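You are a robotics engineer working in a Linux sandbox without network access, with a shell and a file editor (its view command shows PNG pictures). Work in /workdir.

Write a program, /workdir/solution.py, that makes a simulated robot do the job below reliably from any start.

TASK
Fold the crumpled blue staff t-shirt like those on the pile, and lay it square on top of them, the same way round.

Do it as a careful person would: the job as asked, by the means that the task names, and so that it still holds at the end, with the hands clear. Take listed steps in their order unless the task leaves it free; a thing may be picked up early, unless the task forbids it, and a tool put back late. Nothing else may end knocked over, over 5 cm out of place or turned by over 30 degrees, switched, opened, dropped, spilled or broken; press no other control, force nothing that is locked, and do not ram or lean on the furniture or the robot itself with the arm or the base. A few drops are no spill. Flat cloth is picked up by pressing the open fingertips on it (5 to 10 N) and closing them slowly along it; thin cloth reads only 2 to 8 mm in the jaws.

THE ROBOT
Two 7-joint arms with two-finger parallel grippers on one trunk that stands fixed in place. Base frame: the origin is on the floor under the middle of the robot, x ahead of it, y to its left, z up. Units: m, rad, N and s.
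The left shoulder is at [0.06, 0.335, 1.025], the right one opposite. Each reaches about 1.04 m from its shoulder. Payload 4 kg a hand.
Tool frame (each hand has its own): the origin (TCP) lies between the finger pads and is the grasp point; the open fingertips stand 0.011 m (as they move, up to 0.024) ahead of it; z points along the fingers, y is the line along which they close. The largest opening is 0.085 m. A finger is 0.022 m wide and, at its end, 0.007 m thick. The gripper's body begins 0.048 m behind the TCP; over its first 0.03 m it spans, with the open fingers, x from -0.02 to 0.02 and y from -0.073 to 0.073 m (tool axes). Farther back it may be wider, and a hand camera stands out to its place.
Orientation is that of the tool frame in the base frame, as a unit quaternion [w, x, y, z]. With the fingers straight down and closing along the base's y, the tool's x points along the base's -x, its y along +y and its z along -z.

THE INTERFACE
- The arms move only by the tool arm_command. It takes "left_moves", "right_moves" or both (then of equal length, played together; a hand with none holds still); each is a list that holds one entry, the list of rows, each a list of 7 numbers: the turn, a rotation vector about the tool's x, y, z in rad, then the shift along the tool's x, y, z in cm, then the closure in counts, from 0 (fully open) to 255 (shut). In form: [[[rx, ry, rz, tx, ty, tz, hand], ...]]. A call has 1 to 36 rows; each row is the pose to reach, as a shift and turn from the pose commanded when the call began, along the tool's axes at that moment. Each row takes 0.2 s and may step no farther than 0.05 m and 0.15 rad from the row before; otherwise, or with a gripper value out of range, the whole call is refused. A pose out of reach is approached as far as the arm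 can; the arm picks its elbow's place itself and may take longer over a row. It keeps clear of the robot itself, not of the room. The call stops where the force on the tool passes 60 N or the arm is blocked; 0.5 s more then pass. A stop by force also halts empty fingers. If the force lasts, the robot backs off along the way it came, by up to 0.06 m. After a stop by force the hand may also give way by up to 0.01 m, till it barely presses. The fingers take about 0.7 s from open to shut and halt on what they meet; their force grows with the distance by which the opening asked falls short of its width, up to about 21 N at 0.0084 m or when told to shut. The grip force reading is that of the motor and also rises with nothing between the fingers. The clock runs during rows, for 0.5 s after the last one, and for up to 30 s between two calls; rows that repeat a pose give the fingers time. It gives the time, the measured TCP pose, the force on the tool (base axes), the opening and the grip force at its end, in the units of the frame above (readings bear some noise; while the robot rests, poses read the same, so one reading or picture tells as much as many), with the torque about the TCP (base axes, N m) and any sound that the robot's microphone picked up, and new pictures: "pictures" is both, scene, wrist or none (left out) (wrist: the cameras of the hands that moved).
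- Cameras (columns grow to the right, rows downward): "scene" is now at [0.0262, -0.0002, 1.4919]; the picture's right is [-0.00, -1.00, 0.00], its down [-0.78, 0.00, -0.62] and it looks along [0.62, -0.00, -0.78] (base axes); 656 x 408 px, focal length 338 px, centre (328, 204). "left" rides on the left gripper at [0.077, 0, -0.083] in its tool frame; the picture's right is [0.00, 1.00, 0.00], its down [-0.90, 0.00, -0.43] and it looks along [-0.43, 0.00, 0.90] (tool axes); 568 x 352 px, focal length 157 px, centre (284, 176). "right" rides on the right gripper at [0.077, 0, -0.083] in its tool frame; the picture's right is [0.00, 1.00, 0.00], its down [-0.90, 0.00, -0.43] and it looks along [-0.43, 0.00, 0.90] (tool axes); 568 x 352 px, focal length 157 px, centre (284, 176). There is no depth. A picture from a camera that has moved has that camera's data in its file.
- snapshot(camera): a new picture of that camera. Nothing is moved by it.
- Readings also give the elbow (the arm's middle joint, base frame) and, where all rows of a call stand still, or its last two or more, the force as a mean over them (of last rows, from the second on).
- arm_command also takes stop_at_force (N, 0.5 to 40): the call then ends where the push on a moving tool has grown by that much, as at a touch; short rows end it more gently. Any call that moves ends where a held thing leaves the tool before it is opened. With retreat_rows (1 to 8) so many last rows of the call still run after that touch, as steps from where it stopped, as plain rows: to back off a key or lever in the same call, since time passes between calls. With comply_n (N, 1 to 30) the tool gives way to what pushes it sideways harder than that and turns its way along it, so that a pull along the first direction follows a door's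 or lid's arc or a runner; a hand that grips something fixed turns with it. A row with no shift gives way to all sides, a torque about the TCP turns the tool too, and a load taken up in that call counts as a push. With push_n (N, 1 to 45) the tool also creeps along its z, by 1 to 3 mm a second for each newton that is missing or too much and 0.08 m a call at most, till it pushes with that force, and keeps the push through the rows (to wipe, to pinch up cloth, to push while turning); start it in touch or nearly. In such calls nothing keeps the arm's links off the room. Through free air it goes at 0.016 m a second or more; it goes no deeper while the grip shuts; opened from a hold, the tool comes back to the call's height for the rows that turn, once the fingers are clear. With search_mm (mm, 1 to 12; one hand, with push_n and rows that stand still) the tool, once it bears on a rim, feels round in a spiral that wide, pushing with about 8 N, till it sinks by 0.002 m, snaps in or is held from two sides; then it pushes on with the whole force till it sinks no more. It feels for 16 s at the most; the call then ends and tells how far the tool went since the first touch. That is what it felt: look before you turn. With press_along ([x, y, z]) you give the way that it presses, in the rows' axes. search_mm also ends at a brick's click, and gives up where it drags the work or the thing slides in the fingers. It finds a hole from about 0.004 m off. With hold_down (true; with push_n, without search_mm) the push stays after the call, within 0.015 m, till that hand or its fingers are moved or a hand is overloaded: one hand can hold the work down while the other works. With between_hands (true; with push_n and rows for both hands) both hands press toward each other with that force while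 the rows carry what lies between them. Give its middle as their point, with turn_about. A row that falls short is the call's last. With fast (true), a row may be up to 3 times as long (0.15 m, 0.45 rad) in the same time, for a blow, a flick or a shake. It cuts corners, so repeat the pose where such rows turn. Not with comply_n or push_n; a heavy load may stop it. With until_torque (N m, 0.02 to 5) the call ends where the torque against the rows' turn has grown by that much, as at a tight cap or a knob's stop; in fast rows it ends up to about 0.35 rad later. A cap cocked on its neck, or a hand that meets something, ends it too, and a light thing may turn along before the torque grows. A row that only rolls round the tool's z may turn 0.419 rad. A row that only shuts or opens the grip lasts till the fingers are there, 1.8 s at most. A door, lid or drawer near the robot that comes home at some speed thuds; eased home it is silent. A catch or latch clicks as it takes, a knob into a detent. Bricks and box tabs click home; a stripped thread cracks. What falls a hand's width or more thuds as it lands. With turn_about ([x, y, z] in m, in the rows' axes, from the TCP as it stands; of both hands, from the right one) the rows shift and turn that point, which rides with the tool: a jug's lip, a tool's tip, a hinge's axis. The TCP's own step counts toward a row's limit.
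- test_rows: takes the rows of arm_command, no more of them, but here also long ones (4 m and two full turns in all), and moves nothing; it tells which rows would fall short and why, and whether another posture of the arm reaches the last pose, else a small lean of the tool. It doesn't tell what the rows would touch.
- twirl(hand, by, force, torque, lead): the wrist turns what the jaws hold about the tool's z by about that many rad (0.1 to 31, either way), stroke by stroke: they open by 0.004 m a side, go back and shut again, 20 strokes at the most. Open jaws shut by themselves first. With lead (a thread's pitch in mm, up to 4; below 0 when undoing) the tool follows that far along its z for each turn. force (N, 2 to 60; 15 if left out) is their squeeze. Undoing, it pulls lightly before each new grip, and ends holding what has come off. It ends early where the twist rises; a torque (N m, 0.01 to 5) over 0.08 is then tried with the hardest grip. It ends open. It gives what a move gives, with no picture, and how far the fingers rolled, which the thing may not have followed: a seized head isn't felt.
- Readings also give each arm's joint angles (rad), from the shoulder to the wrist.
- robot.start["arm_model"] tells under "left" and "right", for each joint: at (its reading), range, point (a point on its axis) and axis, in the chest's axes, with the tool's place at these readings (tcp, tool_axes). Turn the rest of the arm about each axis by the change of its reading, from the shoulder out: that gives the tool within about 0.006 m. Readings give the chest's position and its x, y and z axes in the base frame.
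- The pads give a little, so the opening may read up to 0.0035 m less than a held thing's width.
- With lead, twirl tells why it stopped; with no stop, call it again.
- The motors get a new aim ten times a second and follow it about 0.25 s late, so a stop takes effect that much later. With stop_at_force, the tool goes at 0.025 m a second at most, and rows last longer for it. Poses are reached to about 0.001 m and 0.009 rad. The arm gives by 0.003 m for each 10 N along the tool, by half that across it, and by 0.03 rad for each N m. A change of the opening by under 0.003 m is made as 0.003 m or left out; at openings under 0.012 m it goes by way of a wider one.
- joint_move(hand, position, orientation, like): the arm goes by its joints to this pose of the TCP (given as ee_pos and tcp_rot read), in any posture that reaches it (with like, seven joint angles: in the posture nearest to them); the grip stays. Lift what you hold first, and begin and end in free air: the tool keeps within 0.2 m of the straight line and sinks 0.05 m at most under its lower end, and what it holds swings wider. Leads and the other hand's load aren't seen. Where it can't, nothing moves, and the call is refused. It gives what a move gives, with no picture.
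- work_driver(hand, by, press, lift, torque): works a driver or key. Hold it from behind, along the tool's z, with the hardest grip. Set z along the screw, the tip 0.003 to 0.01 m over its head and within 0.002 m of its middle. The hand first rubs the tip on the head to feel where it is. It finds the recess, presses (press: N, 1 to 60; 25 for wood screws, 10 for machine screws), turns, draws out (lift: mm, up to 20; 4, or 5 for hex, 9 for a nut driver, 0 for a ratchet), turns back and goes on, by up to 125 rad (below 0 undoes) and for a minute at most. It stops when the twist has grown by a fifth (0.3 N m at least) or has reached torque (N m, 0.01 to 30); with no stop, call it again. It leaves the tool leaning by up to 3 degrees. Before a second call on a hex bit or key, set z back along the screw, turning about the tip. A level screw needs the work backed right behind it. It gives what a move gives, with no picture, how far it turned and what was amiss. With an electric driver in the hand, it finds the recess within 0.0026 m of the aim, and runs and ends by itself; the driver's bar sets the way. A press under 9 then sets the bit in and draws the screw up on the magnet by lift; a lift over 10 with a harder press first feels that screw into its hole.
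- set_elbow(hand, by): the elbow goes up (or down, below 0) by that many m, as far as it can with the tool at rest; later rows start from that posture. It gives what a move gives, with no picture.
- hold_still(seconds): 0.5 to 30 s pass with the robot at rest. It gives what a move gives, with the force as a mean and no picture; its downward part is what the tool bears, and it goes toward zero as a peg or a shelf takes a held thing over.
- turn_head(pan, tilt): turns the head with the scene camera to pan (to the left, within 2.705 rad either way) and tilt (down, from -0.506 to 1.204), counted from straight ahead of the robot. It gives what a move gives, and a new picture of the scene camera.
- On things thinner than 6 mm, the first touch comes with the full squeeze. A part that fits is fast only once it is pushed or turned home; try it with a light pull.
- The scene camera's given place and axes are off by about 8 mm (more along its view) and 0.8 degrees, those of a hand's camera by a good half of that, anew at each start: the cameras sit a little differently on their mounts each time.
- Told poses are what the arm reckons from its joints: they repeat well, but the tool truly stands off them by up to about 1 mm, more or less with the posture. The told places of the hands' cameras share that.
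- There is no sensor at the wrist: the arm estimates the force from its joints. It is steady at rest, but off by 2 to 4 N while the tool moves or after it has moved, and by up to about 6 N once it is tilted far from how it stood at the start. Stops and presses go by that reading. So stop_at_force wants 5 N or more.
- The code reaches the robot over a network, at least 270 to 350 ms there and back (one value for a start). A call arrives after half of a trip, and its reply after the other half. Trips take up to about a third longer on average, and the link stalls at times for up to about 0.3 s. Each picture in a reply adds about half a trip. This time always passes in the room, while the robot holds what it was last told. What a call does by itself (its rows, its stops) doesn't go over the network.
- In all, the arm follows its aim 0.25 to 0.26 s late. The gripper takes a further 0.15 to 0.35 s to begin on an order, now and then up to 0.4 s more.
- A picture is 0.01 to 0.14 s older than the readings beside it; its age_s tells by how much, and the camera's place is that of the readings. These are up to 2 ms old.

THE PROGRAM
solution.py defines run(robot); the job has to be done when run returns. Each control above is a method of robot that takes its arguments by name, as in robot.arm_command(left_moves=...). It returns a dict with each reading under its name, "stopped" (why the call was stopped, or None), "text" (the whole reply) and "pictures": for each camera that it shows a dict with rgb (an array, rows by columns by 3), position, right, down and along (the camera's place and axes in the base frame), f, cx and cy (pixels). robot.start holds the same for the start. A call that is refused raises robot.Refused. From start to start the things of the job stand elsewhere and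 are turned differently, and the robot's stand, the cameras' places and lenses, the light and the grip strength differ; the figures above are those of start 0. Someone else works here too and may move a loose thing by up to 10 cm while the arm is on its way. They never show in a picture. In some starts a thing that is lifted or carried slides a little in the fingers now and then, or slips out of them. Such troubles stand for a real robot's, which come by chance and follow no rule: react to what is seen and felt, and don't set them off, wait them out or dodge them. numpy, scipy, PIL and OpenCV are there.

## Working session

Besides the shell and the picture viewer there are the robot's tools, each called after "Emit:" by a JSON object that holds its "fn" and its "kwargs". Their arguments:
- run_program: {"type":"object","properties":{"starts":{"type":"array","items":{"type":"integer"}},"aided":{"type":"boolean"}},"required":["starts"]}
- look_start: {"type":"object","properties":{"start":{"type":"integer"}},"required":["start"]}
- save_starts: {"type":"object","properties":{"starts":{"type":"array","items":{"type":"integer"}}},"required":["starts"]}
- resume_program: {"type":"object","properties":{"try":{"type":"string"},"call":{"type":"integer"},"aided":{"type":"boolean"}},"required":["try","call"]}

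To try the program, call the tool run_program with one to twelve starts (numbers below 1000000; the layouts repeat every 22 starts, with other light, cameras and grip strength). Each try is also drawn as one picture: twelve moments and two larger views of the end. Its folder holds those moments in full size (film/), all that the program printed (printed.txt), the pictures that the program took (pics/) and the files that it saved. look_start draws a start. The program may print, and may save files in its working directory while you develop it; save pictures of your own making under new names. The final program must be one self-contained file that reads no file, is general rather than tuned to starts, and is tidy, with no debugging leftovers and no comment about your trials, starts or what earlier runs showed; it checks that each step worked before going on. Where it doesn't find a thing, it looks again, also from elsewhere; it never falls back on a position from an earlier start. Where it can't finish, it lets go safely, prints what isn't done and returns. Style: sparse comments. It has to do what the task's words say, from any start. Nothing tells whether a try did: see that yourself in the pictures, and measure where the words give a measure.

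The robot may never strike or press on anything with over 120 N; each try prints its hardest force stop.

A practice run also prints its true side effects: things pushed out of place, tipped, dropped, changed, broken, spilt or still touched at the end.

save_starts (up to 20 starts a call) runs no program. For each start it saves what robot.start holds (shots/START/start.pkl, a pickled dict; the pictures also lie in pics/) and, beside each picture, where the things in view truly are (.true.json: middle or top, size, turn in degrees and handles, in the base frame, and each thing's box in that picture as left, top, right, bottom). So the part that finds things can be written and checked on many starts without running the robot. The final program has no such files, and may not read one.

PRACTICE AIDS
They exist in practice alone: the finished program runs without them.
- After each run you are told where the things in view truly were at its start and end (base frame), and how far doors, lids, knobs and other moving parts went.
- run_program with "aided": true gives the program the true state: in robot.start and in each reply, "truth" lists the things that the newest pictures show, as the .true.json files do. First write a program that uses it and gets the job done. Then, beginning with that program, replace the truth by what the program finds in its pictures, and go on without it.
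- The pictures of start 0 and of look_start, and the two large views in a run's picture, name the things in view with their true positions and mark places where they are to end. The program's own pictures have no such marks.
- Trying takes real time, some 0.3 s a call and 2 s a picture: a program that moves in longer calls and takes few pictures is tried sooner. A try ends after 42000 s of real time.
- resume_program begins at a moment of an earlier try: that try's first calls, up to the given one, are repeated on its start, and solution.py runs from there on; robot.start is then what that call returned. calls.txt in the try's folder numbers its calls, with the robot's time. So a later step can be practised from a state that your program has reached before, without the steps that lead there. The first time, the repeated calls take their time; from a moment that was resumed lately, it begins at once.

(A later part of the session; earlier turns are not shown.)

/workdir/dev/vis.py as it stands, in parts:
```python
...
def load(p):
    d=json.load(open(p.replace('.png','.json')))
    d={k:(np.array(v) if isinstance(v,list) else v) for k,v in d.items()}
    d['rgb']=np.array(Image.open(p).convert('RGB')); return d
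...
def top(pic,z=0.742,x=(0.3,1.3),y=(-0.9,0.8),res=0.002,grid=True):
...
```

View /workdir/pics/t.png

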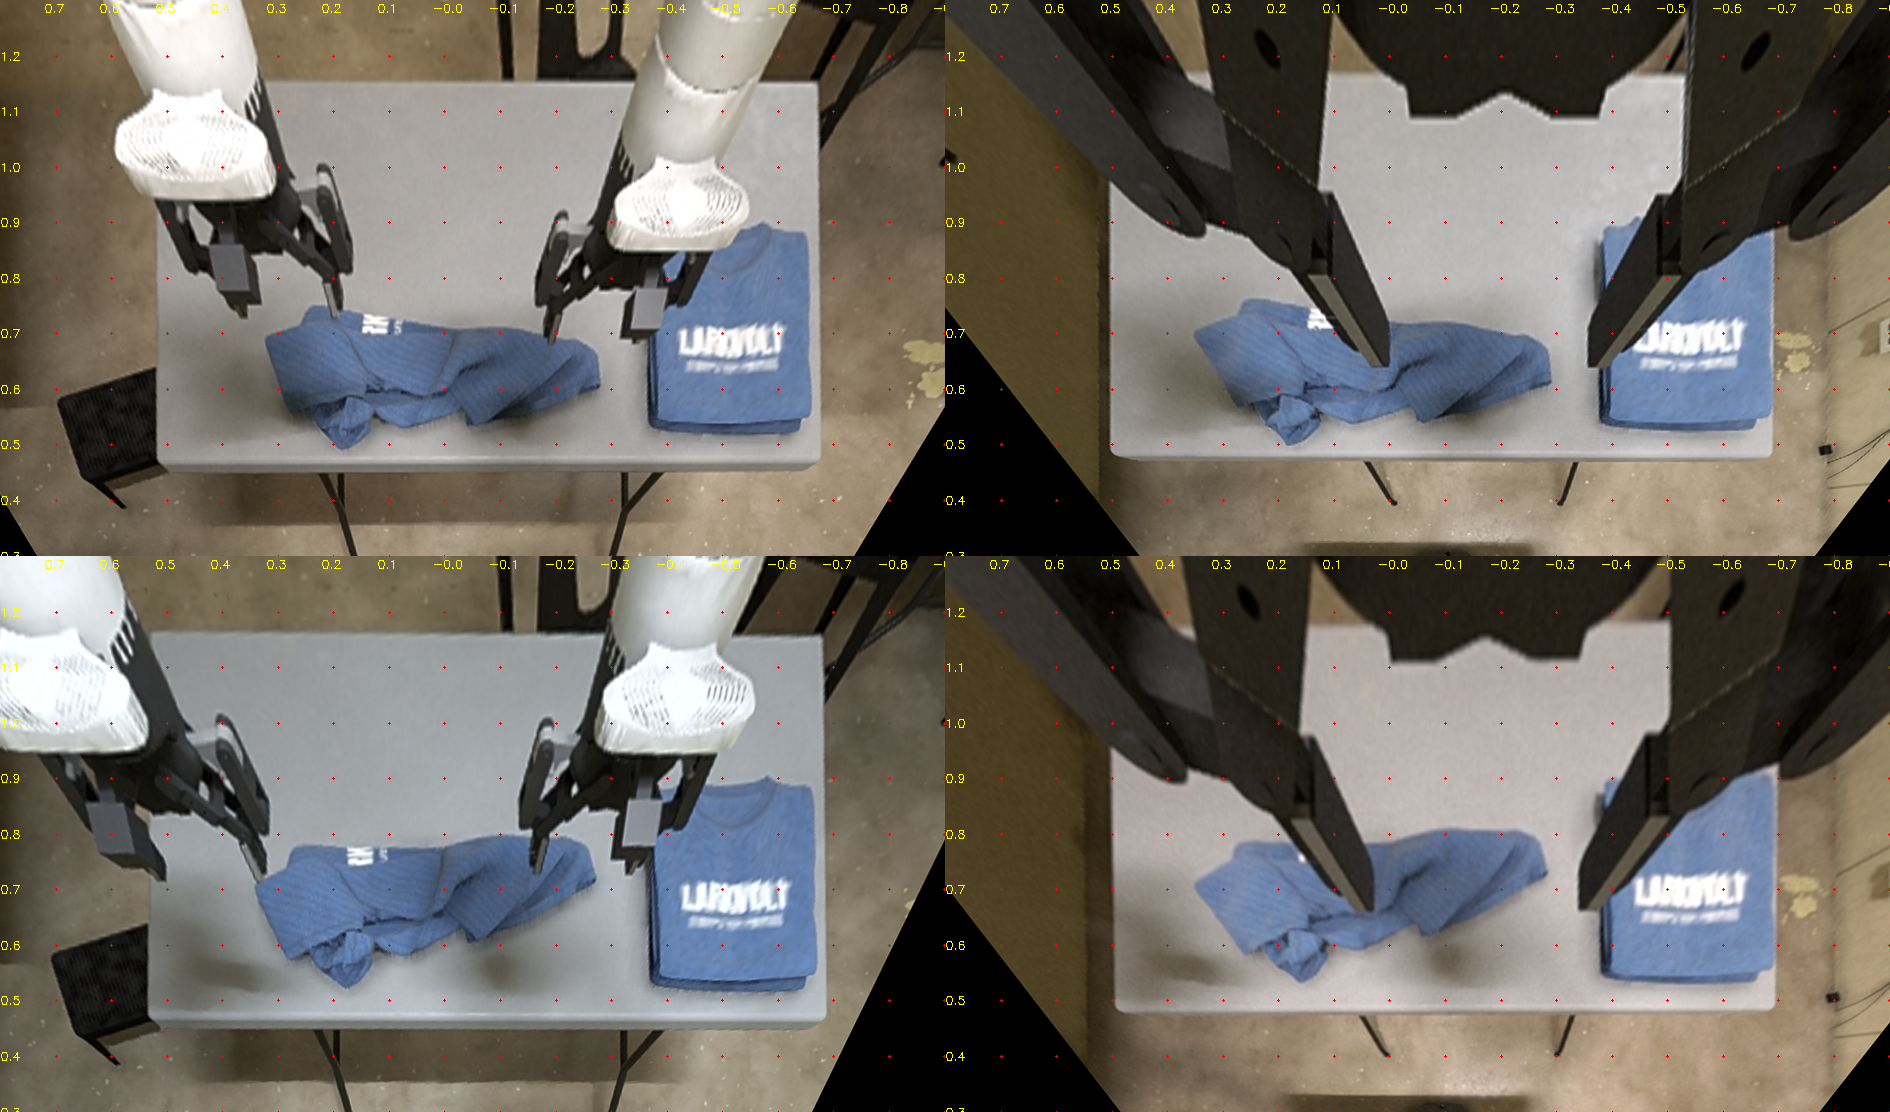

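```bash
cd /workdir; cat shots/7/pics/000_scene.true.json; echo; cat shots/10/pics/000_scene.true.json | cut -c400-; echo
cat > dev/base.py <<'E'
import time
import numpy as np
import cv2
from scipy.spatial.transform import Rotation as Rot

HANDS = ("left", "right")
SHOULDER = {"left": np.array([0.06, 0.335, 1.025]), "right": np.array([0.06, -0.335, 1.025])}
HAND_LEN = 0.31
ARM_LEN = 0.715
DOWN = np.diag([-1.0, 1.0, -1.0])


def unit(v):
    v = np.asarray(v, float)
    return v / (np.linalg.norm(v) + 1e-12)


def rotvec(v):
    return Rot.from_rotvec(v).as_matrix()


def rz(a):
    return rotvec([0, 0, a])


def log(R):
    return Rot.from_matrix(R).as_rotvec()


def frame(yaw=0.0, lean=0.0, toward=0.0):
    """Fingers down, rolled by yaw, then leaning so that they point toward that heading."""
    return rotvec(lean * np.array([np.sin(toward), -np.cos(toward), 0])) @ rz(yaw) @ DOWN


class Rig:
    def __init__(self, robot):
        self.robot = robot
        self.read = {}
        self.cmd = {}
        self.grip = {h: 0 for h in HANDS}
        self.t0 = time.time()
        self.take(robot.start)
        for h in HANDS:
            self.cmd[h] = self.pose(h)
            if self.gap(h) < 0.012:
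                self.grip[h] = 255
            else:
                self.grip[h] = int(np.clip(255 * (1 - self.gap(h) / 0.085), 0, 255))

    def take(self, r):
        self.read.update(r)
        return r

    def pose(self, h):
        w, x, y, z = self.read[h + "_tcp_rot"]
        return np.array(self.read[h + "_ee_pos"], float), Rot.from_quat([x, y, z, w]).as_matrix()

    def gap(self, h):
        return self.read[h + "_finger_gap"]

    def force(self, h):
        return np.array(self.read[h + "_force"], float)

    def rows(self, paths, **kw):
        """paths: hand -> list of (position, orientation, closure), one a row."""
        n = len(next(iter(paths.values())))
        r = None
        for i in range(0, n, 36):
            moves = {}
            for h, path in paths.items():
                p0, R0 = self.cmd[h]
                moves[h + "_moves"] = [[[*map(float, log(R0.T @ R)), *map(float, 100 * R0.T @ (p - p0)), int(g)]
                                        for p, R, g in path[i:i + 36]]]
            r = self.take(self.robot.arm_command(**moves, **kw))
            for h, path in paths.items():
                p, R, g = path[i:i + 36][-1]
                pm, Rm = self.pose(h)
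                self.grip[h] = g
                off = r["stopped"] or "push_n" in kw or np.linalg.norm(p - pm) > 0.004 or np.linalg.norm(log(R.T @ Rm)) > 0.025
                self.cmd[h] = (pm, Rm) if off else (p, R)
            if r["stopped"]:
                break
        return r

    def move(self, step=0.045, turn=0.14, hold=0, min_rows=1, **kw):
        """left / right: list of waypoints (position, orientation[, closure]); None keeps a value."""
        ways = {h: kw.pop(h) for h in HANDS if h in kw}
        ways = {h: w if isinstance(w, list) else [w] for h, w in ways.items()}
        at = {h: (*self.cmd[h], self.grip[h]) for h in ways}
        paths = {h: [] for h in ways}
        for k in range(max(map(len, ways.values()))):
            to, n = {}, min_rows
            for h, w in ways.items():
                w = tuple(w[min(k, len(w) - 1)]) + (None, None)
                to[h] = [a if b is None else b for a, b in zip(at[h], w)]
                to[h][0] = np.array(to[h][0], float)
                n = max(n, np.linalg.norm(to[h][0] - at[h][0]) / step, np.linalg.norm(log(at[h][1].T @ to[h][1])) / turn)
            n = int(np.ceil(n - 1e-9))
            for h in ways:
                (p, R, g), (q, S, e) = at[h], to[h]
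                d = log(R.T @ S)
                paths[h] += [(p + (q - p) * s, R @ rotvec(d * s), round(g + (e - g) * s)) for s in np.arange(1, n + 1) / n]
                at[h] = to[h]
        for h in paths:
            paths[h] += [paths[h][-1]] * hold
        return self.rows(paths, **kw)

    def say(self, tag, r=None):
        s = f"[{tag}] t={self.read['clock']:.1f} real={time.time() - self.t0:.0f} stop={self.read['stopped']}"
        for h in HANDS:
            s += f"\n   {h[0]} p={np.round(self.pose(h)[0], 4).tolist()} F={np.round(self.force(h), 1).tolist()} gap={self.gap(h):.4f} gf={self.read[h + '_gripper_force']} q={np.round(self.read[h + '_joint angles'], 2).tolist()}"
        if 'truth' in self.read:
            for t in self.read['truth']:
                if 'shirt' in t['name']:
                    s += f"\n   own={t.get('own_corners')} neck={t.get('neck')} open={t.get('lies_open')} top={t.get('top_z')}"
                    break
        print(s)
E
cat > dev/e1.py <<'E'

def run(robot):
    g = Rig(robot)
    print(robot.start.get('truth'))
    r = g.move(left=([0.55, 0.42, 0.80], frame()), right=([0.62, -0.50, 0.95], frame()), pictures="both")
    print(r['text'])
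    g.say('a')
    r = g.move(left=([0.55, 0.42, 0.72], frame()), stop_at_force=6, step=0.01)
    print(r['text'])
    r = g.move(right=([0.62, -0.50, 0.84], frame()))
    r = g.move(right=([0.62, -0.50, 0.74], frame()), stop_at_force=6, step=0.01, pictures="wrist")
    print(r['text'])
    g.say('b')
    r = g.move(left=[([0.55, 0.42, 0.95], frame()),([0.66, 0.2, 0.93], frame())], right=[([0.62, -0.50, 0.95], frame()),([0.66, -0.14, 0.93], frame())], pictures="wrist")
    g.say('c')
    r = g.move(left=([0.45, 0.6, 1.0], frame()), right=([0.45, -0.6, 1.0], frame()), pictures="both")
    g.say('d')
E
cat dev/base.py dev/e1.py > solution.py
```

```text
{"time_s": 0.0, "things": [{"name": "blue staff t-shirt", "centre": [0.664, 0.043, 0.761], "corners": [[0.714, -0.271, 0.749], [0.704, 0.285, 0.783], [0.532, 0.17, 0.751], [0.644, -0.297, 0.754]], "top_z": 0.801, "own_corners": [[0.579, -0.058, 0.742], [0.582, -0.091, 0.742], [0.544, 0.146, 0.742], [0.627, 0.269, 0.747]], "lies_open": 0.27, "neck": [0.758, 0.205, 0.745], "box": [213, 180, 410, 246]}, {"name": "folded blue t-shirt", "centre": [0.71, -0.504, 0.769], "size": [0.286, 0.372, 0.02], "yaw": -89.0, "tilt": 0, "foot_top_z": [0.76, 0.779], "box": [417, 145, 542, 229]}, {"name": "folded blue t-shirt", "centre": [0.716, -0.512, 0.749], "size": [0.286, 0.372, 0.02], "yaw": -91.0, "tilt": 0, "foot_top_z": [0.736, 0.762], "box": [423, 174, 539, 233]}]}
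 {"name": "folded blue t-shirt", "centre": [0.71, -0.504, 0.769], "size": [0.286, 0.372, 0.02], "yaw": -89.0, "tilt": 0, "foot_top_z": [0.76, 0.779], "box": [417, 158, 521, 230]}, {"name": "folded blue t-shirt", "centre": [0.716, -0.512, 0.749], "size": [0.286, 0.372, 0.02], "yaw": -91.0, "tilt": 0, "foot_top_z": [0.736, 0.762], "box": [421, 184, 519, 234]}]}
```

Emit:
{"fn": "run_program", "kwargs": {"starts": [0], "aided": true}}

```text
start 0: the program ran to its end; ended at 22 s after 6 calls; force stops 0; side effects: none; picture: runs/003_start0/film.png
truly, at the start (base frame, m): blue staff t-shirt middle [0.627, 0.056, 0.761], its own corners (two of the hem, then the upper outer ends) [[0.542, -0.045, 0.742], [0.545, -0.078, 0.742], [0.507, 0.159, 0.742], [0.59, 0.282, 0.747]], the middle of its top edge [0.721, 0.218, 0.745], 27% lying open
truly, at the end (base frame, m): blue staff t-shirt middle [0.627, 0.056, 0.761], its own corners (two of the hem, then the upper outer ends) [[0.542, -0.045, 0.742], [0.545, -0.078, 0.742], [0.507, 0.159, 0.742], [0.59, 0.282, 0.747]], the middle of its top edge [0.721, 0.218, 0.745], 27% lying open; folded blue t-shirt middle [0.71, -0.504, 0.769], turned -89.0 degrees; folded blue t-shirt middle [0.716, -0.512, 0.749], turned -91.0 degrees
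and): the force on the tool changed by as much as was asked; the commanded pose now lies on the row's line, as far along as the tool got
clock: 12.7
left_ee_pos: [0.5496, 0.4201, 0.7507]
left_tcp_rot: [0.0, 0.0, 1.0, 0.0]
left_force: [-0.1, 1.8, 1.8]
left_wrist_torque: [-0.21, -0.08, 0.11]
left_finger_gap: 0.0852
left_gripper_force: 0.0
left_joint angles: [-0.504, 0.906, -0.531, 1.658, 0.62, 0.752, 2.819]
left_elbow: [0.345, 0.4951, 1.2871]
right_ee_pos: [0.6211, -0.4999, 0.7892]
right_tcp_rot: [0.001, 0.0, 1.0, 0.001]
right_force: [-0.5, 0.3, 1.5]
right_wrist_torque: [-0.05, -0.21, -0.01]
right_finger_gap: 0.0852
right_gripper_force: 0.1
right_joint angles: [-0.651, 1.051, -0.759, 1.272, 0.735, 1.096, 2.964]
right_elbow: [0.344, -0.5559, 1.238]
right joints allow a turn about the tool's z of: [6.283, -0.175]
chest position: [-0.0, -0.0, 1.0248]
chest axes: [[1.0, 0.0, 0.0], [0.0, 1.0, 0.0], [0.0, 0.0, 1.0]]
head pan, tilt: [-0.002, 0.897]
stopped in row 6 (right hand): the force on the tool changed by as much as was asked; the commanded pose now lies on the row's line, as far along as the tool got
[b] t=12.7 real=9 stop=stopped in row 6 (right hand): the force on the tool changed by as much as was asked; the commanded pose now lies on the row's line, as far along as the tool got
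   l p=[0.5496, 0.4201, 0.7507] F=[-0.1, 1.8, 1.8] gap=0.0852 gf=0.0 q=[-0.5, 0.91, -0.53, 1.66, 0.62, 0.75, 2.82]
   r p=[0.6211, -0.4999, 0.7892] F=[-0.5, 0.3, 1.5] gap=0.0852 gf=0.1 q=[-0.65, 1.05, -0.76, 1.27, 0.74, 1.1, 2.96]
   own=[[0.542, -0.045, 0.742], [0.545, -0.078, 0.742], [0.507, 0.159, 0.742], [0.59, 0.282, 0.747]] neck=[0.721, 0.218, 0.745] open=0.27 top=0.801
[c] t=16.5 real=12 stop=None
   l p=[0.6605, 0.2002, 0.9296] F=[-0.4, 2.3, 1.3] gap=0.0852 gf=0.1 q=[-0.05, 0.92, -0.68, 0.96, 0.53, 1.42, 2.64]
   r p=[0.6596, -0.1399, 0.9292] F=[-0.5, -0.5, 1.0] gap=0.0852 gf=0.0 q=[0.04, 0.98, -0.77, 0.87, 0.62, 1.48, 2.53]
   own=[[0.542, -0.045, 0.742], [0.545, -0.078, 0.742], [0.507, 0.159, 0.742], [0.59, 0.282, 0.747]] neck=[0.721, 0.218, 0.745] open=0.27 top=0.801
[d] t=20.9 real=15 stop=None
   l p=[0.4508, 0.5996, 0.9997] F=[-0.3, 1.6, 0.2] gap=0.0852 gf=0.1 q=[-1.28, 0.86, -1.46, 1.43, 0.86, 1.58, 3.04]
   r p=[0.4498, -0.5998, 0.9996] F=[-0.8, 1.3, 0.9] gap=0.0852 gf=0.1 q=[-1.29, 0.87, -1.47, 1.43, 0.86, 1.58, 3.03]
   own=[[0.542, -0.045, 0.742], [0.545, -0.078, 0.742], [0.507, 0.159, 0.742], [0.59, 0.282, 0.747]] neck=[0.721, 0.218, 0.745] open=0.27 top=0.801
```

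```bash
cd /workdir; ls -R runs/003_start0; cat runs/003_start0/calls.txt | cut -c1-200; cd dev; cat > mont.py <<'E'
import sys
from PIL import Image, ImageDraw
def mont(files,out,cols=2,scale=1.0):
    ims=[Image.open(f).convert('RGB') for f in files]
    W=int(max(i.width for i in ims)*scale);H=int(max(i.height for i in ims)*scale)
    im=Image.new('RGB',(W*cols,H*((len(ims)+cols-1)//cols)))
    for k,i in enumerate(ims):
        i=i.resize((int(i.width*scale),int(i.height*scale)),Image.LANCZOS)
        ImageDraw.Draw(i).text((3,3),files[k].split('/')[-1],fill=(255,255,0))
        im.paste(i,((k%cols)*W,(k//cols)*H))
    im.save(out)
if __name__=='__main__':
    mont(sys.argv[3:],'/workdir/pics/m.png',int(sys.argv[1]),float(sys.argv[2]))
E
python3 mont.py 3 1.0 $(ls ../runs/003_start0/pics/*.png | tail -9)
```

```text
runs/003_start0:
calls.txt
film
film.png
pics
printed.txt
solution.py

runs/003_start0/film:
00_0s.png
01_0s.png
02_3s.png
03_3s.png
04_9s.png
05_9s.png
06_17s.png
07_17s.png
08_21s.png
09_21s.png
10_22s.png
11_22s.png

runs/003_start0/pics:
000_left.json
000_left.png
000_right.json
000_right.png
000_scene.json
000_scene.png
001_left.json
001_left.png
001_right.json
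001_right.png
001_scene.json
001_scene.png
005_right.json
005_right.png
006_left.json
006_left.png
006_right.json
006_right.png
008_left.json
008_left.png
008_right.json
008_right.png
008_scene.json
008_scene.png
1 3.5 s arm_command
2 7.2 s arm_command
3 9.4 s arm_command
4 12.7 s arm_command
5 16.5 s arm_command
6 20.9 s arm_command
```

View /workdir/pics/m.png

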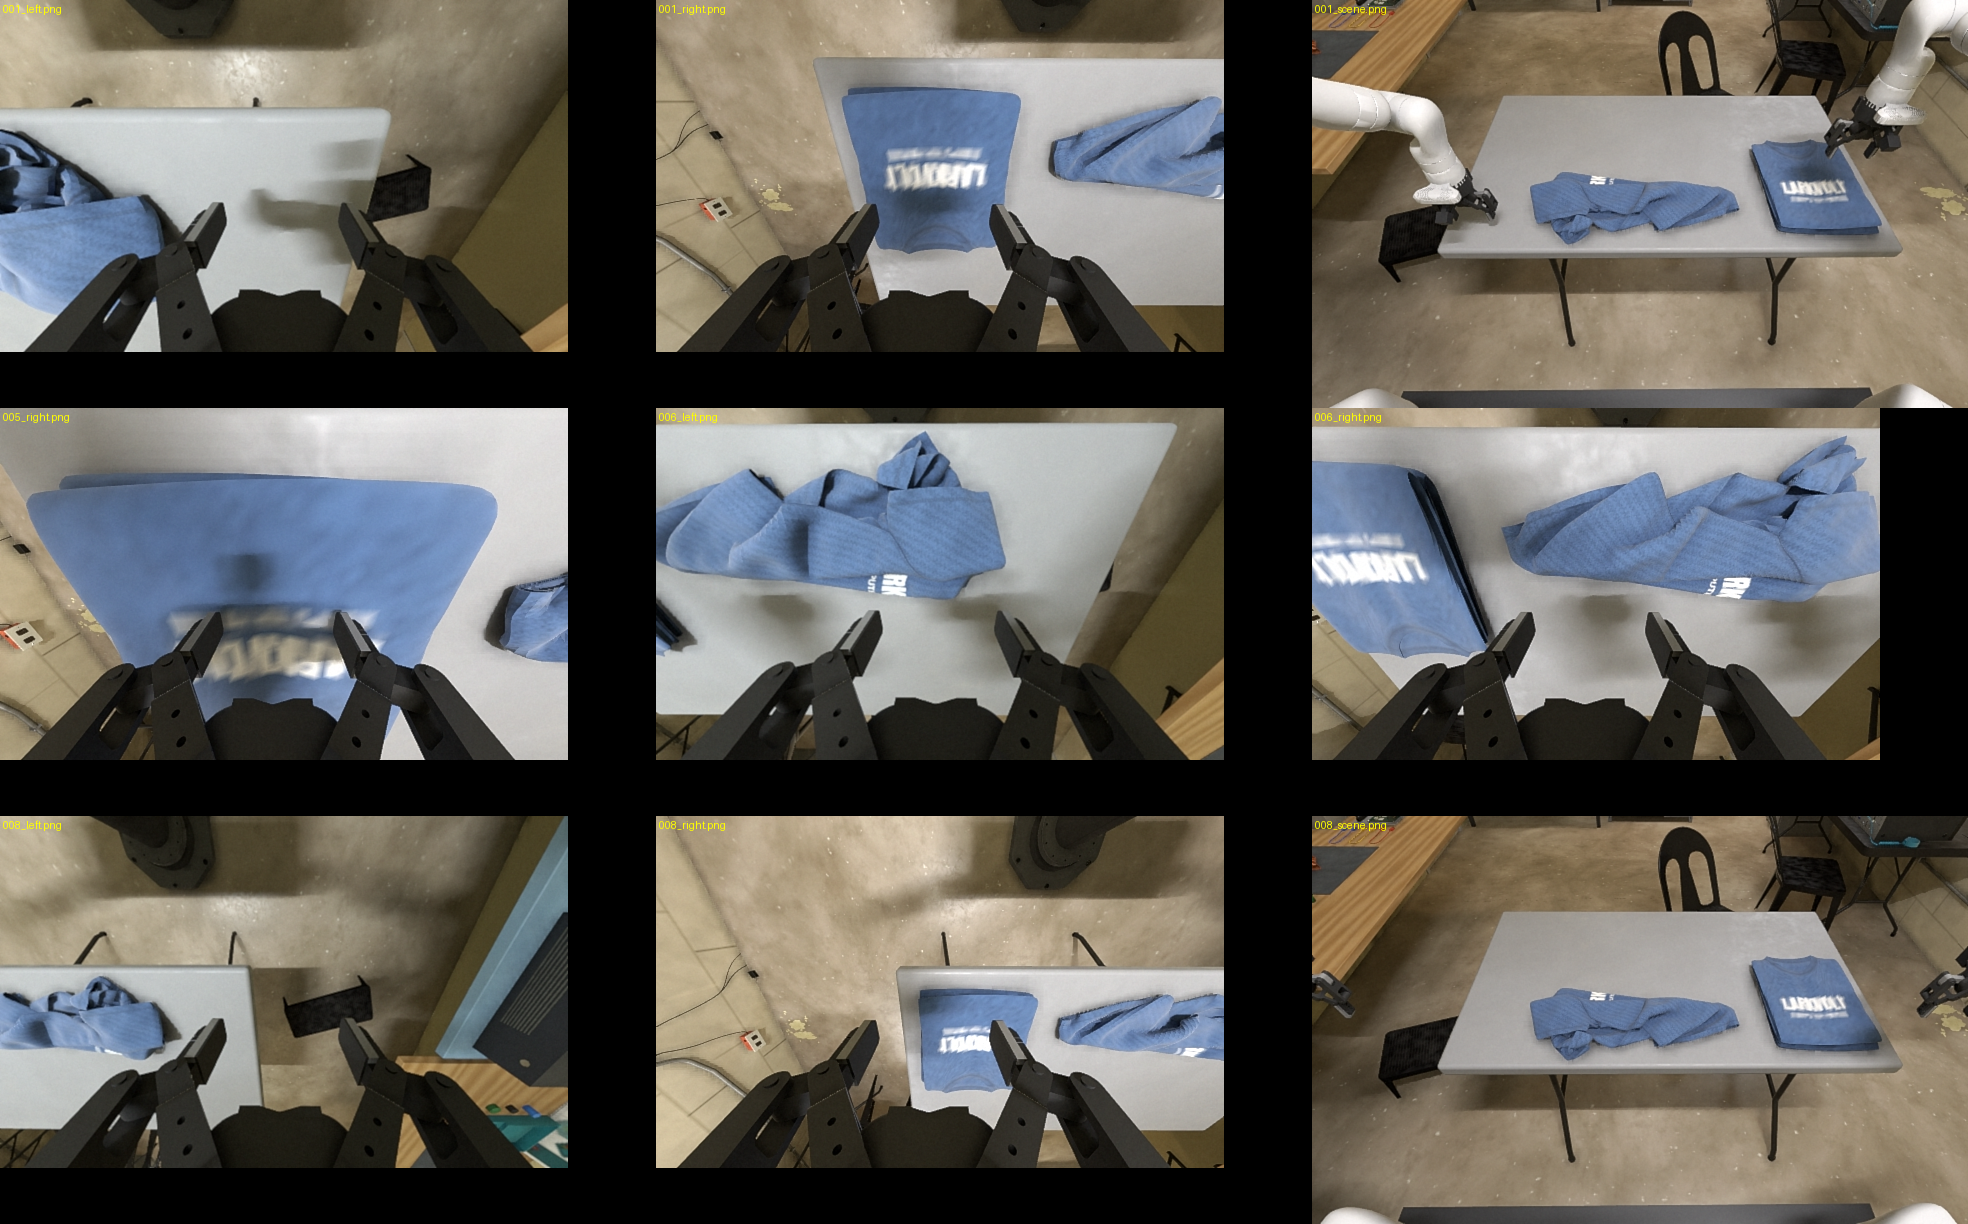

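View /workdir/runs/003_start0/film.png

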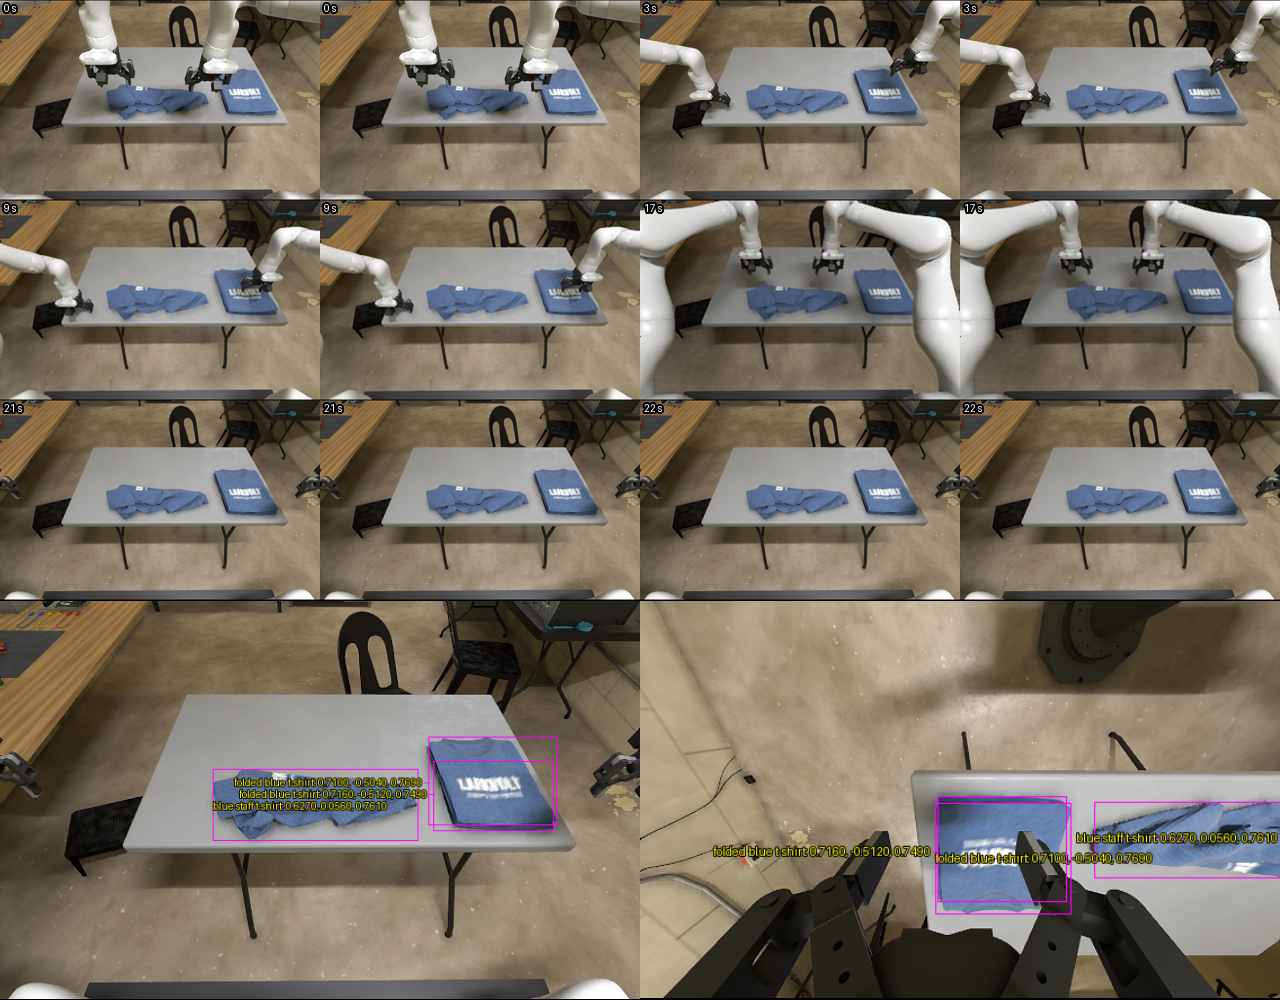

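```bash
cd /workdir; grep -h -o '"name": "folded blue t-shirt", "centre": [^}]*tilt' shots/*/pics/*.true.json | sort | uniq -c; grep -n -i "joints allow\|short\|stopped" runs/003_start0/printed.txt | cut -c1-200; cd dev; python3 -c "
from vis import *
a=[top(load(f'../runs/003_start0/pics/{n}.png'),z=0.76,x=(0.45,0.8),y=(-0.35,0.38),res=0.0006) for n in ['006_left','006_right']]
Image.fromarray(np.vstack(a)).save('../pics/t.png')"
```

```text
     15 "name": "folded blue t-shirt", "centre": [0.71, -0.504, 0.769], "size": [0.286, 0.372, 0.02], "yaw": -89.0, "tilt
      9 "name": "folded blue t-shirt", "centre": [0.716, -0.512, 0.749], "size": [0.286, 0.372, 0.02], "yaw": -91.0, "tilt
19:left joints allow a turn about the tool's z of: [0.524, -6.283]
20:right joints allow a turn about the tool's z of: [6.283, 0.0]
45:left joints allow a turn about the tool's z of: [0.524, -6.283]
49:stopped in row 6 (left hand): the force on the tool changed by as much as was asked; the commanded pose now lies on the row's line, as far along as the tool got
67:right joints allow a turn about the tool's z of: [6.283, -0.175]
71:stopped in row 6 (right hand): the force on the tool changed by as much as was asked; the commanded pose now lies on the row's line, as far along as the tool got
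72:[b] t=12.7 real=9 stop=stopped in row 6 (right hand): the force on the tool changed by as much as was asked; the commanded pose now lies on the row's line, as far along as the tool got
```

View /workdir/pics/t.png

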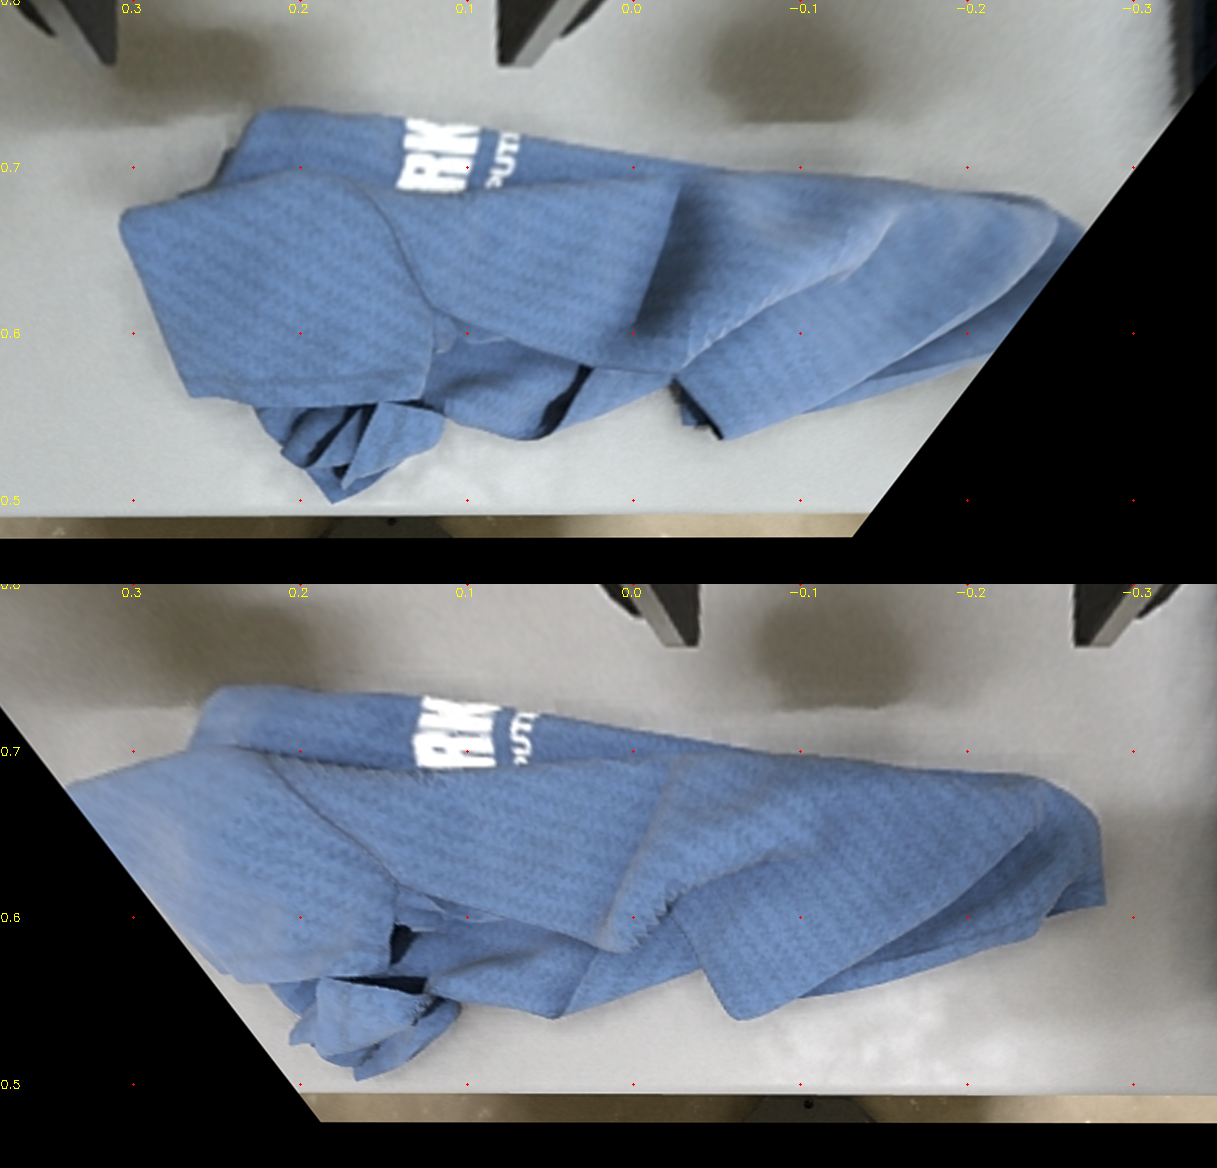

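```bash
cd /workdir; cat > dev/e2.py <<'E'

def run(robot):
    g = Rig(robot)
    R=frame(yaw=np.pi/2)
    g.move(left=([0.60, 0.24, 0.85], R, 60), right=([0.45, -0.55, 1.0], frame(yaw=-0.5)))
    g.say('a')
    r = g.move(left=([0.60, 0.24, 0.74], R), stop_at_force=6, step=0.01, pictures="wrist")
    g.say('touch')
    r = g.move(left=(None, None, 255), min_rows=10, push_n=7, hold=2, pictures="wrist")
    g.say('pinch')
    r = g.move(left=([0.60,0.24,1.0], None), pictures="both")
    g.say('lift')
    r = g.move(left=([0.60,0.2,1.3], frame(yaw=np.pi/2,lean=1.0,toward=-0.5)), pictures="scene")
    g.say('lift')
    r = g.move(left=([0.60,0.1,1.6], frame(yaw=np.pi/2,lean=1.7,toward=-0.5)), pictures="scene")
    g.say('lift')
    robot.turn_head(pan=0,tilt=0.5)
    g.take(robot.hold_still(seconds=2))
    g.take(robot.snapshot(camera="scene"))
    g.say('end')
E
cat dev/base.py dev/e2.py > solution.py
```

```text
(no output)
```

Emit:
{"fn": "run_program", "kwargs": {"starts": [0], "aided": true}}

```text
start 0: the program ran to its end; ended at 27 s after 9 calls; force stops 0; side effects: staff tee is still touched; picture: runs/004_start0/film.png
truly, at the start (base frame, m): blue staff t-shirt middle [0.627, 0.056, 0.761], its own corners (two of the hem, then the upper outer ends) [[0.542, -0.045, 0.742], [0.545, -0.078, 0.742], [0.507, 0.159, 0.742], [0.59, 0.282, 0.747]], the middle of its top edge [0.721, 0.218, 0.745], 27% lying open
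truly, at the end (base frame, m): blue staff t-shirt middle [0.626, 0.066, 1.322], its own corners (two of the hem, then the upper outer ends) [[0.536, 0.173, 1.137], [0.632, 0.044, 0.918], [0.704, 0.072, 1.132], [0.628, 0.119, 1.566]], the middle of its top edge [0.67, 0.113, 1.485], 9% lying open; folded blue t-shirt middle [0.71, -0.504, 0.769], turned -89.0 degrees; folded blue t-shirt middle [0.716, -0.512, 0.749], turned -91.0 degrees
ommanded pose now lies on the row's line, as far along as the tool got
   l p=[0.6001, 0.2394, 0.7676] F=[-0.9, 2.4, 3.2] gap=0.0656 gf=0.4 q=[0.1, 0.88, -0.12, 1.47, 0.13, 0.8, 1.31]
   r p=[0.4509, -0.5499, 1.0001] F=[0.2, 0.1, 0.3] gap=0.0852 gf=0.1 q=[-0.82, 0.41, -0.46, 1.53, 0.19, 1.24, 2.98]
   own=[[0.542, -0.045, 0.742], [0.545, -0.078, 0.742], [0.507, 0.159, 0.742], [0.583, 0.286, 0.745]] neck=[0.722, 0.223, 0.747] open=0.27 top=0.801
[pinch] t=13.9 real=193 stop=None
   l p=[0.6019, 0.24, 0.7732] F=[-0.3, 2.2, 7.0] gap=0.0088 gf=20.1 q=[0.09, 0.87, -0.12, 1.47, 0.13, 0.81, 1.31]
   r p=[0.4509, -0.5499, 1.0001] F=[0.2, 0.1, 0.2] gap=0.0852 gf=0.0 q=[-0.82, 0.41, -0.46, 1.53, 0.19, 1.24, 2.98]
   own=[[0.541, -0.045, 0.742], [0.545, -0.078, 0.742], [0.502, 0.156, 0.742], [0.583, 0.285, 0.762]] neck=[0.71, 0.233, 0.748] open=0.26 top=0.801
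[lift] t=16.5 real=260 stop=None
   l p=[0.6002, 0.2392, 0.9966] F=[-0.1, 2.7, -0.2] gap=0.0080 gf=18.6 q=[0.08, 0.62, -0.17, 1.17, 0.1, 1.37, 1.33]
   r p=[0.451, -0.5499, 1.0001] F=[0.2, 0.1, 0.2] gap=0.0852 gf=0.0 q=[-0.82, 0.41, -0.46, 1.53, 0.19, 1.24, 2.98]
   own=[[0.509, -0.03, 0.742], [0.524, -0.06, 0.742], [0.506, 0.267, 0.77], [0.586, 0.287, 0.986]] neck=[0.592, 0.279, 0.845] open=0.24 top=1.002
[lift] t=19.3 real=326 stop=None
   l p=[0.6025, 0.1992, 1.2952] F=[1.3, 4.9, -0.8] gap=0.0080 gf=18.5 q=[-0.27, 0.01, -0.29, 1.5, -0.58, 0.78, 1.79]
   r p=[0.4512, -0.5498, 0.9999] F=[0.1, 0.6, 0.2] gap=0.0852 gf=0.0 q=[-0.82, 0.41, -0.46, 1.53, 0.19, 1.24, 2.98]
   own=[[0.55, 0.276, 0.819], [0.496, 0.046, 0.742], [0.7, 0.147, 0.802], [0.608, 0.233, 1.258]] neck=[0.666, 0.199, 1.145] open=0.12 top=1.306
[lift] t=21.9 real=387 stop=None
   l p=[0.6002, 0.0993, 1.6006] F=[3.4, 5.7, -0.7] gap=0.0076 gf=17.7 q=[-0.12, -0.01, -0.39, 1.2, -0.77, 0.33, 1.78]
   r p=[0.451, -0.5498, 1.0001] F=[0.3, 0.5, 0.2] gap=0.0852 gf=0.1 q=[-0.82, 0.41, -0.46, 1.53, 0.19, 1.24, 2.98]
   own=[[0.544, 0.165, 1.135], [0.639, 0.029, 0.919], [0.705, 0.064, 1.132], [0.628, 0.118, 1.566]] neck=[0.67, 0.108, 1.483] open=0.09 top=1.624
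[end] t=26.6 real=504 stop=None
   l p=[0.6, 0.0992, 1.6006] F=[3.9, 5.4, -0.5] gap=0.0076 gf=18.1 q=[-0.12, -0.01, -0.39, 1.21, -0.78, 0.33, 1.79]
   r p=[0.4511, -0.5499, 1.0] F=[0.2, 0.5, 0.2] gap=0.0852 gf=0.1 q=[-0.82, 0.41, -0.46, 1.53, 0.19, 1.24, 2.98]
   own=[[0.536, 0.174, 1.137], [0.631, 0.045, 0.918], [0.704, 0.072, 1.132], [0.628, 0.119, 1.566]] neck=[0.67, 0.112, 1.485] open=0.09 top=1.625
```

```bash
cd /workdir; ls runs/004_start0/pics/*.png; head -12 runs/004_start0/printed.txt | cut -c1-220; cd dev; python3 mont.py 3 0.9 $(ls ../runs/004_start0/pics/*.png | tail -9)
```

```text
runs/004_start0/pics/000_left.png
runs/004_start0/pics/000_right.png
runs/004_start0/pics/000_scene.png
runs/004_start0/pics/002_left.png
runs/004_start0/pics/004_left.png
runs/004_start0/pics/006_left.png
runs/004_start0/pics/006_scene.png
runs/004_start0/pics/007_scene.png
runs/004_start0/pics/008_scene.png
runs/004_start0/pics/009_scene.png
runs/004_start0/pics/011_scene.png
[a] t=3.9 real=3 stop=None
   l p=[0.5996, 0.2403, 0.8497] F=[-0.2, 1.7, 0.2] gap=0.0652 gf=0.1 q=[0.09, 0.75, -0.13, 1.41, 0.11, 0.99, 1.33]
   r p=[0.4511, -0.5498, 1.0002] F=[0.3, 0.3, 0.2] gap=0.0852 gf=0.1 q=[-0.82, 0.41, -0.46, 1.53, 0.19, 1.24, 2.98]
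   own=[[0.542, -0.045, 0.742], [0.545, -0.078, 0.742], [0.507, 0.159, 0.742], [0.59, 0.282, 0.747]] neck=[0.721, 0.218, 0.745] open=0.27 top=0.801
[touch] t=8.5 real=64 stop=stopped in row 10 (left hand): the force on the tool changed by as much as was asked; the commanded pose now lies on the row's line, as far along as the tool got
   l p=[0.6001, 0.2394, 0.7676] F=[-0.9, 2.4, 3.2] gap=0.0656 gf=0.4 q=[0.1, 0.88, -0.12, 1.47, 0.13, 0.8, 1.31]
   r p=[0.4509, -0.5499, 1.0001] F=[0.2, 0.1, 0.3] gap=0.0852 gf=0.1 q=[-0.82, 0.41, -0.46, 1.53, 0.19, 1.24, 2.98]
   own=[[0.542, -0.045, 0.742], [0.545, -0.078, 0.742], [0.507, 0.159, 0.742], [0.583, 0.286, 0.745]] neck=[0.722, 0.223, 0.747] open=0.27 top=0.801
[pinch] t=13.9 real=193 stop=None
   l p=[0.6019, 0.24, 0.7732] F=[-0.3, 2.2, 7.0] gap=0.0088 gf=20.1 q=[0.09, 0.87, -0.12, 1.47, 0.13, 0.81, 1.31]
   r p=[0.4509, -0.5499, 1.0001] F=[0.2, 0.1, 0.2] gap=0.0852 gf=0.0 q=[-0.82, 0.41, -0.46, 1.53, 0.19, 1.24, 2.98]
   own=[[0.541, -0.045, 0.742], [0.545, -0.078, 0.742], [0.502, 0.156, 0.742], [0.583, 0.285, 0.762]] neck=[0.71, 0.233, 0.748] open=0.26 top=0.801
```

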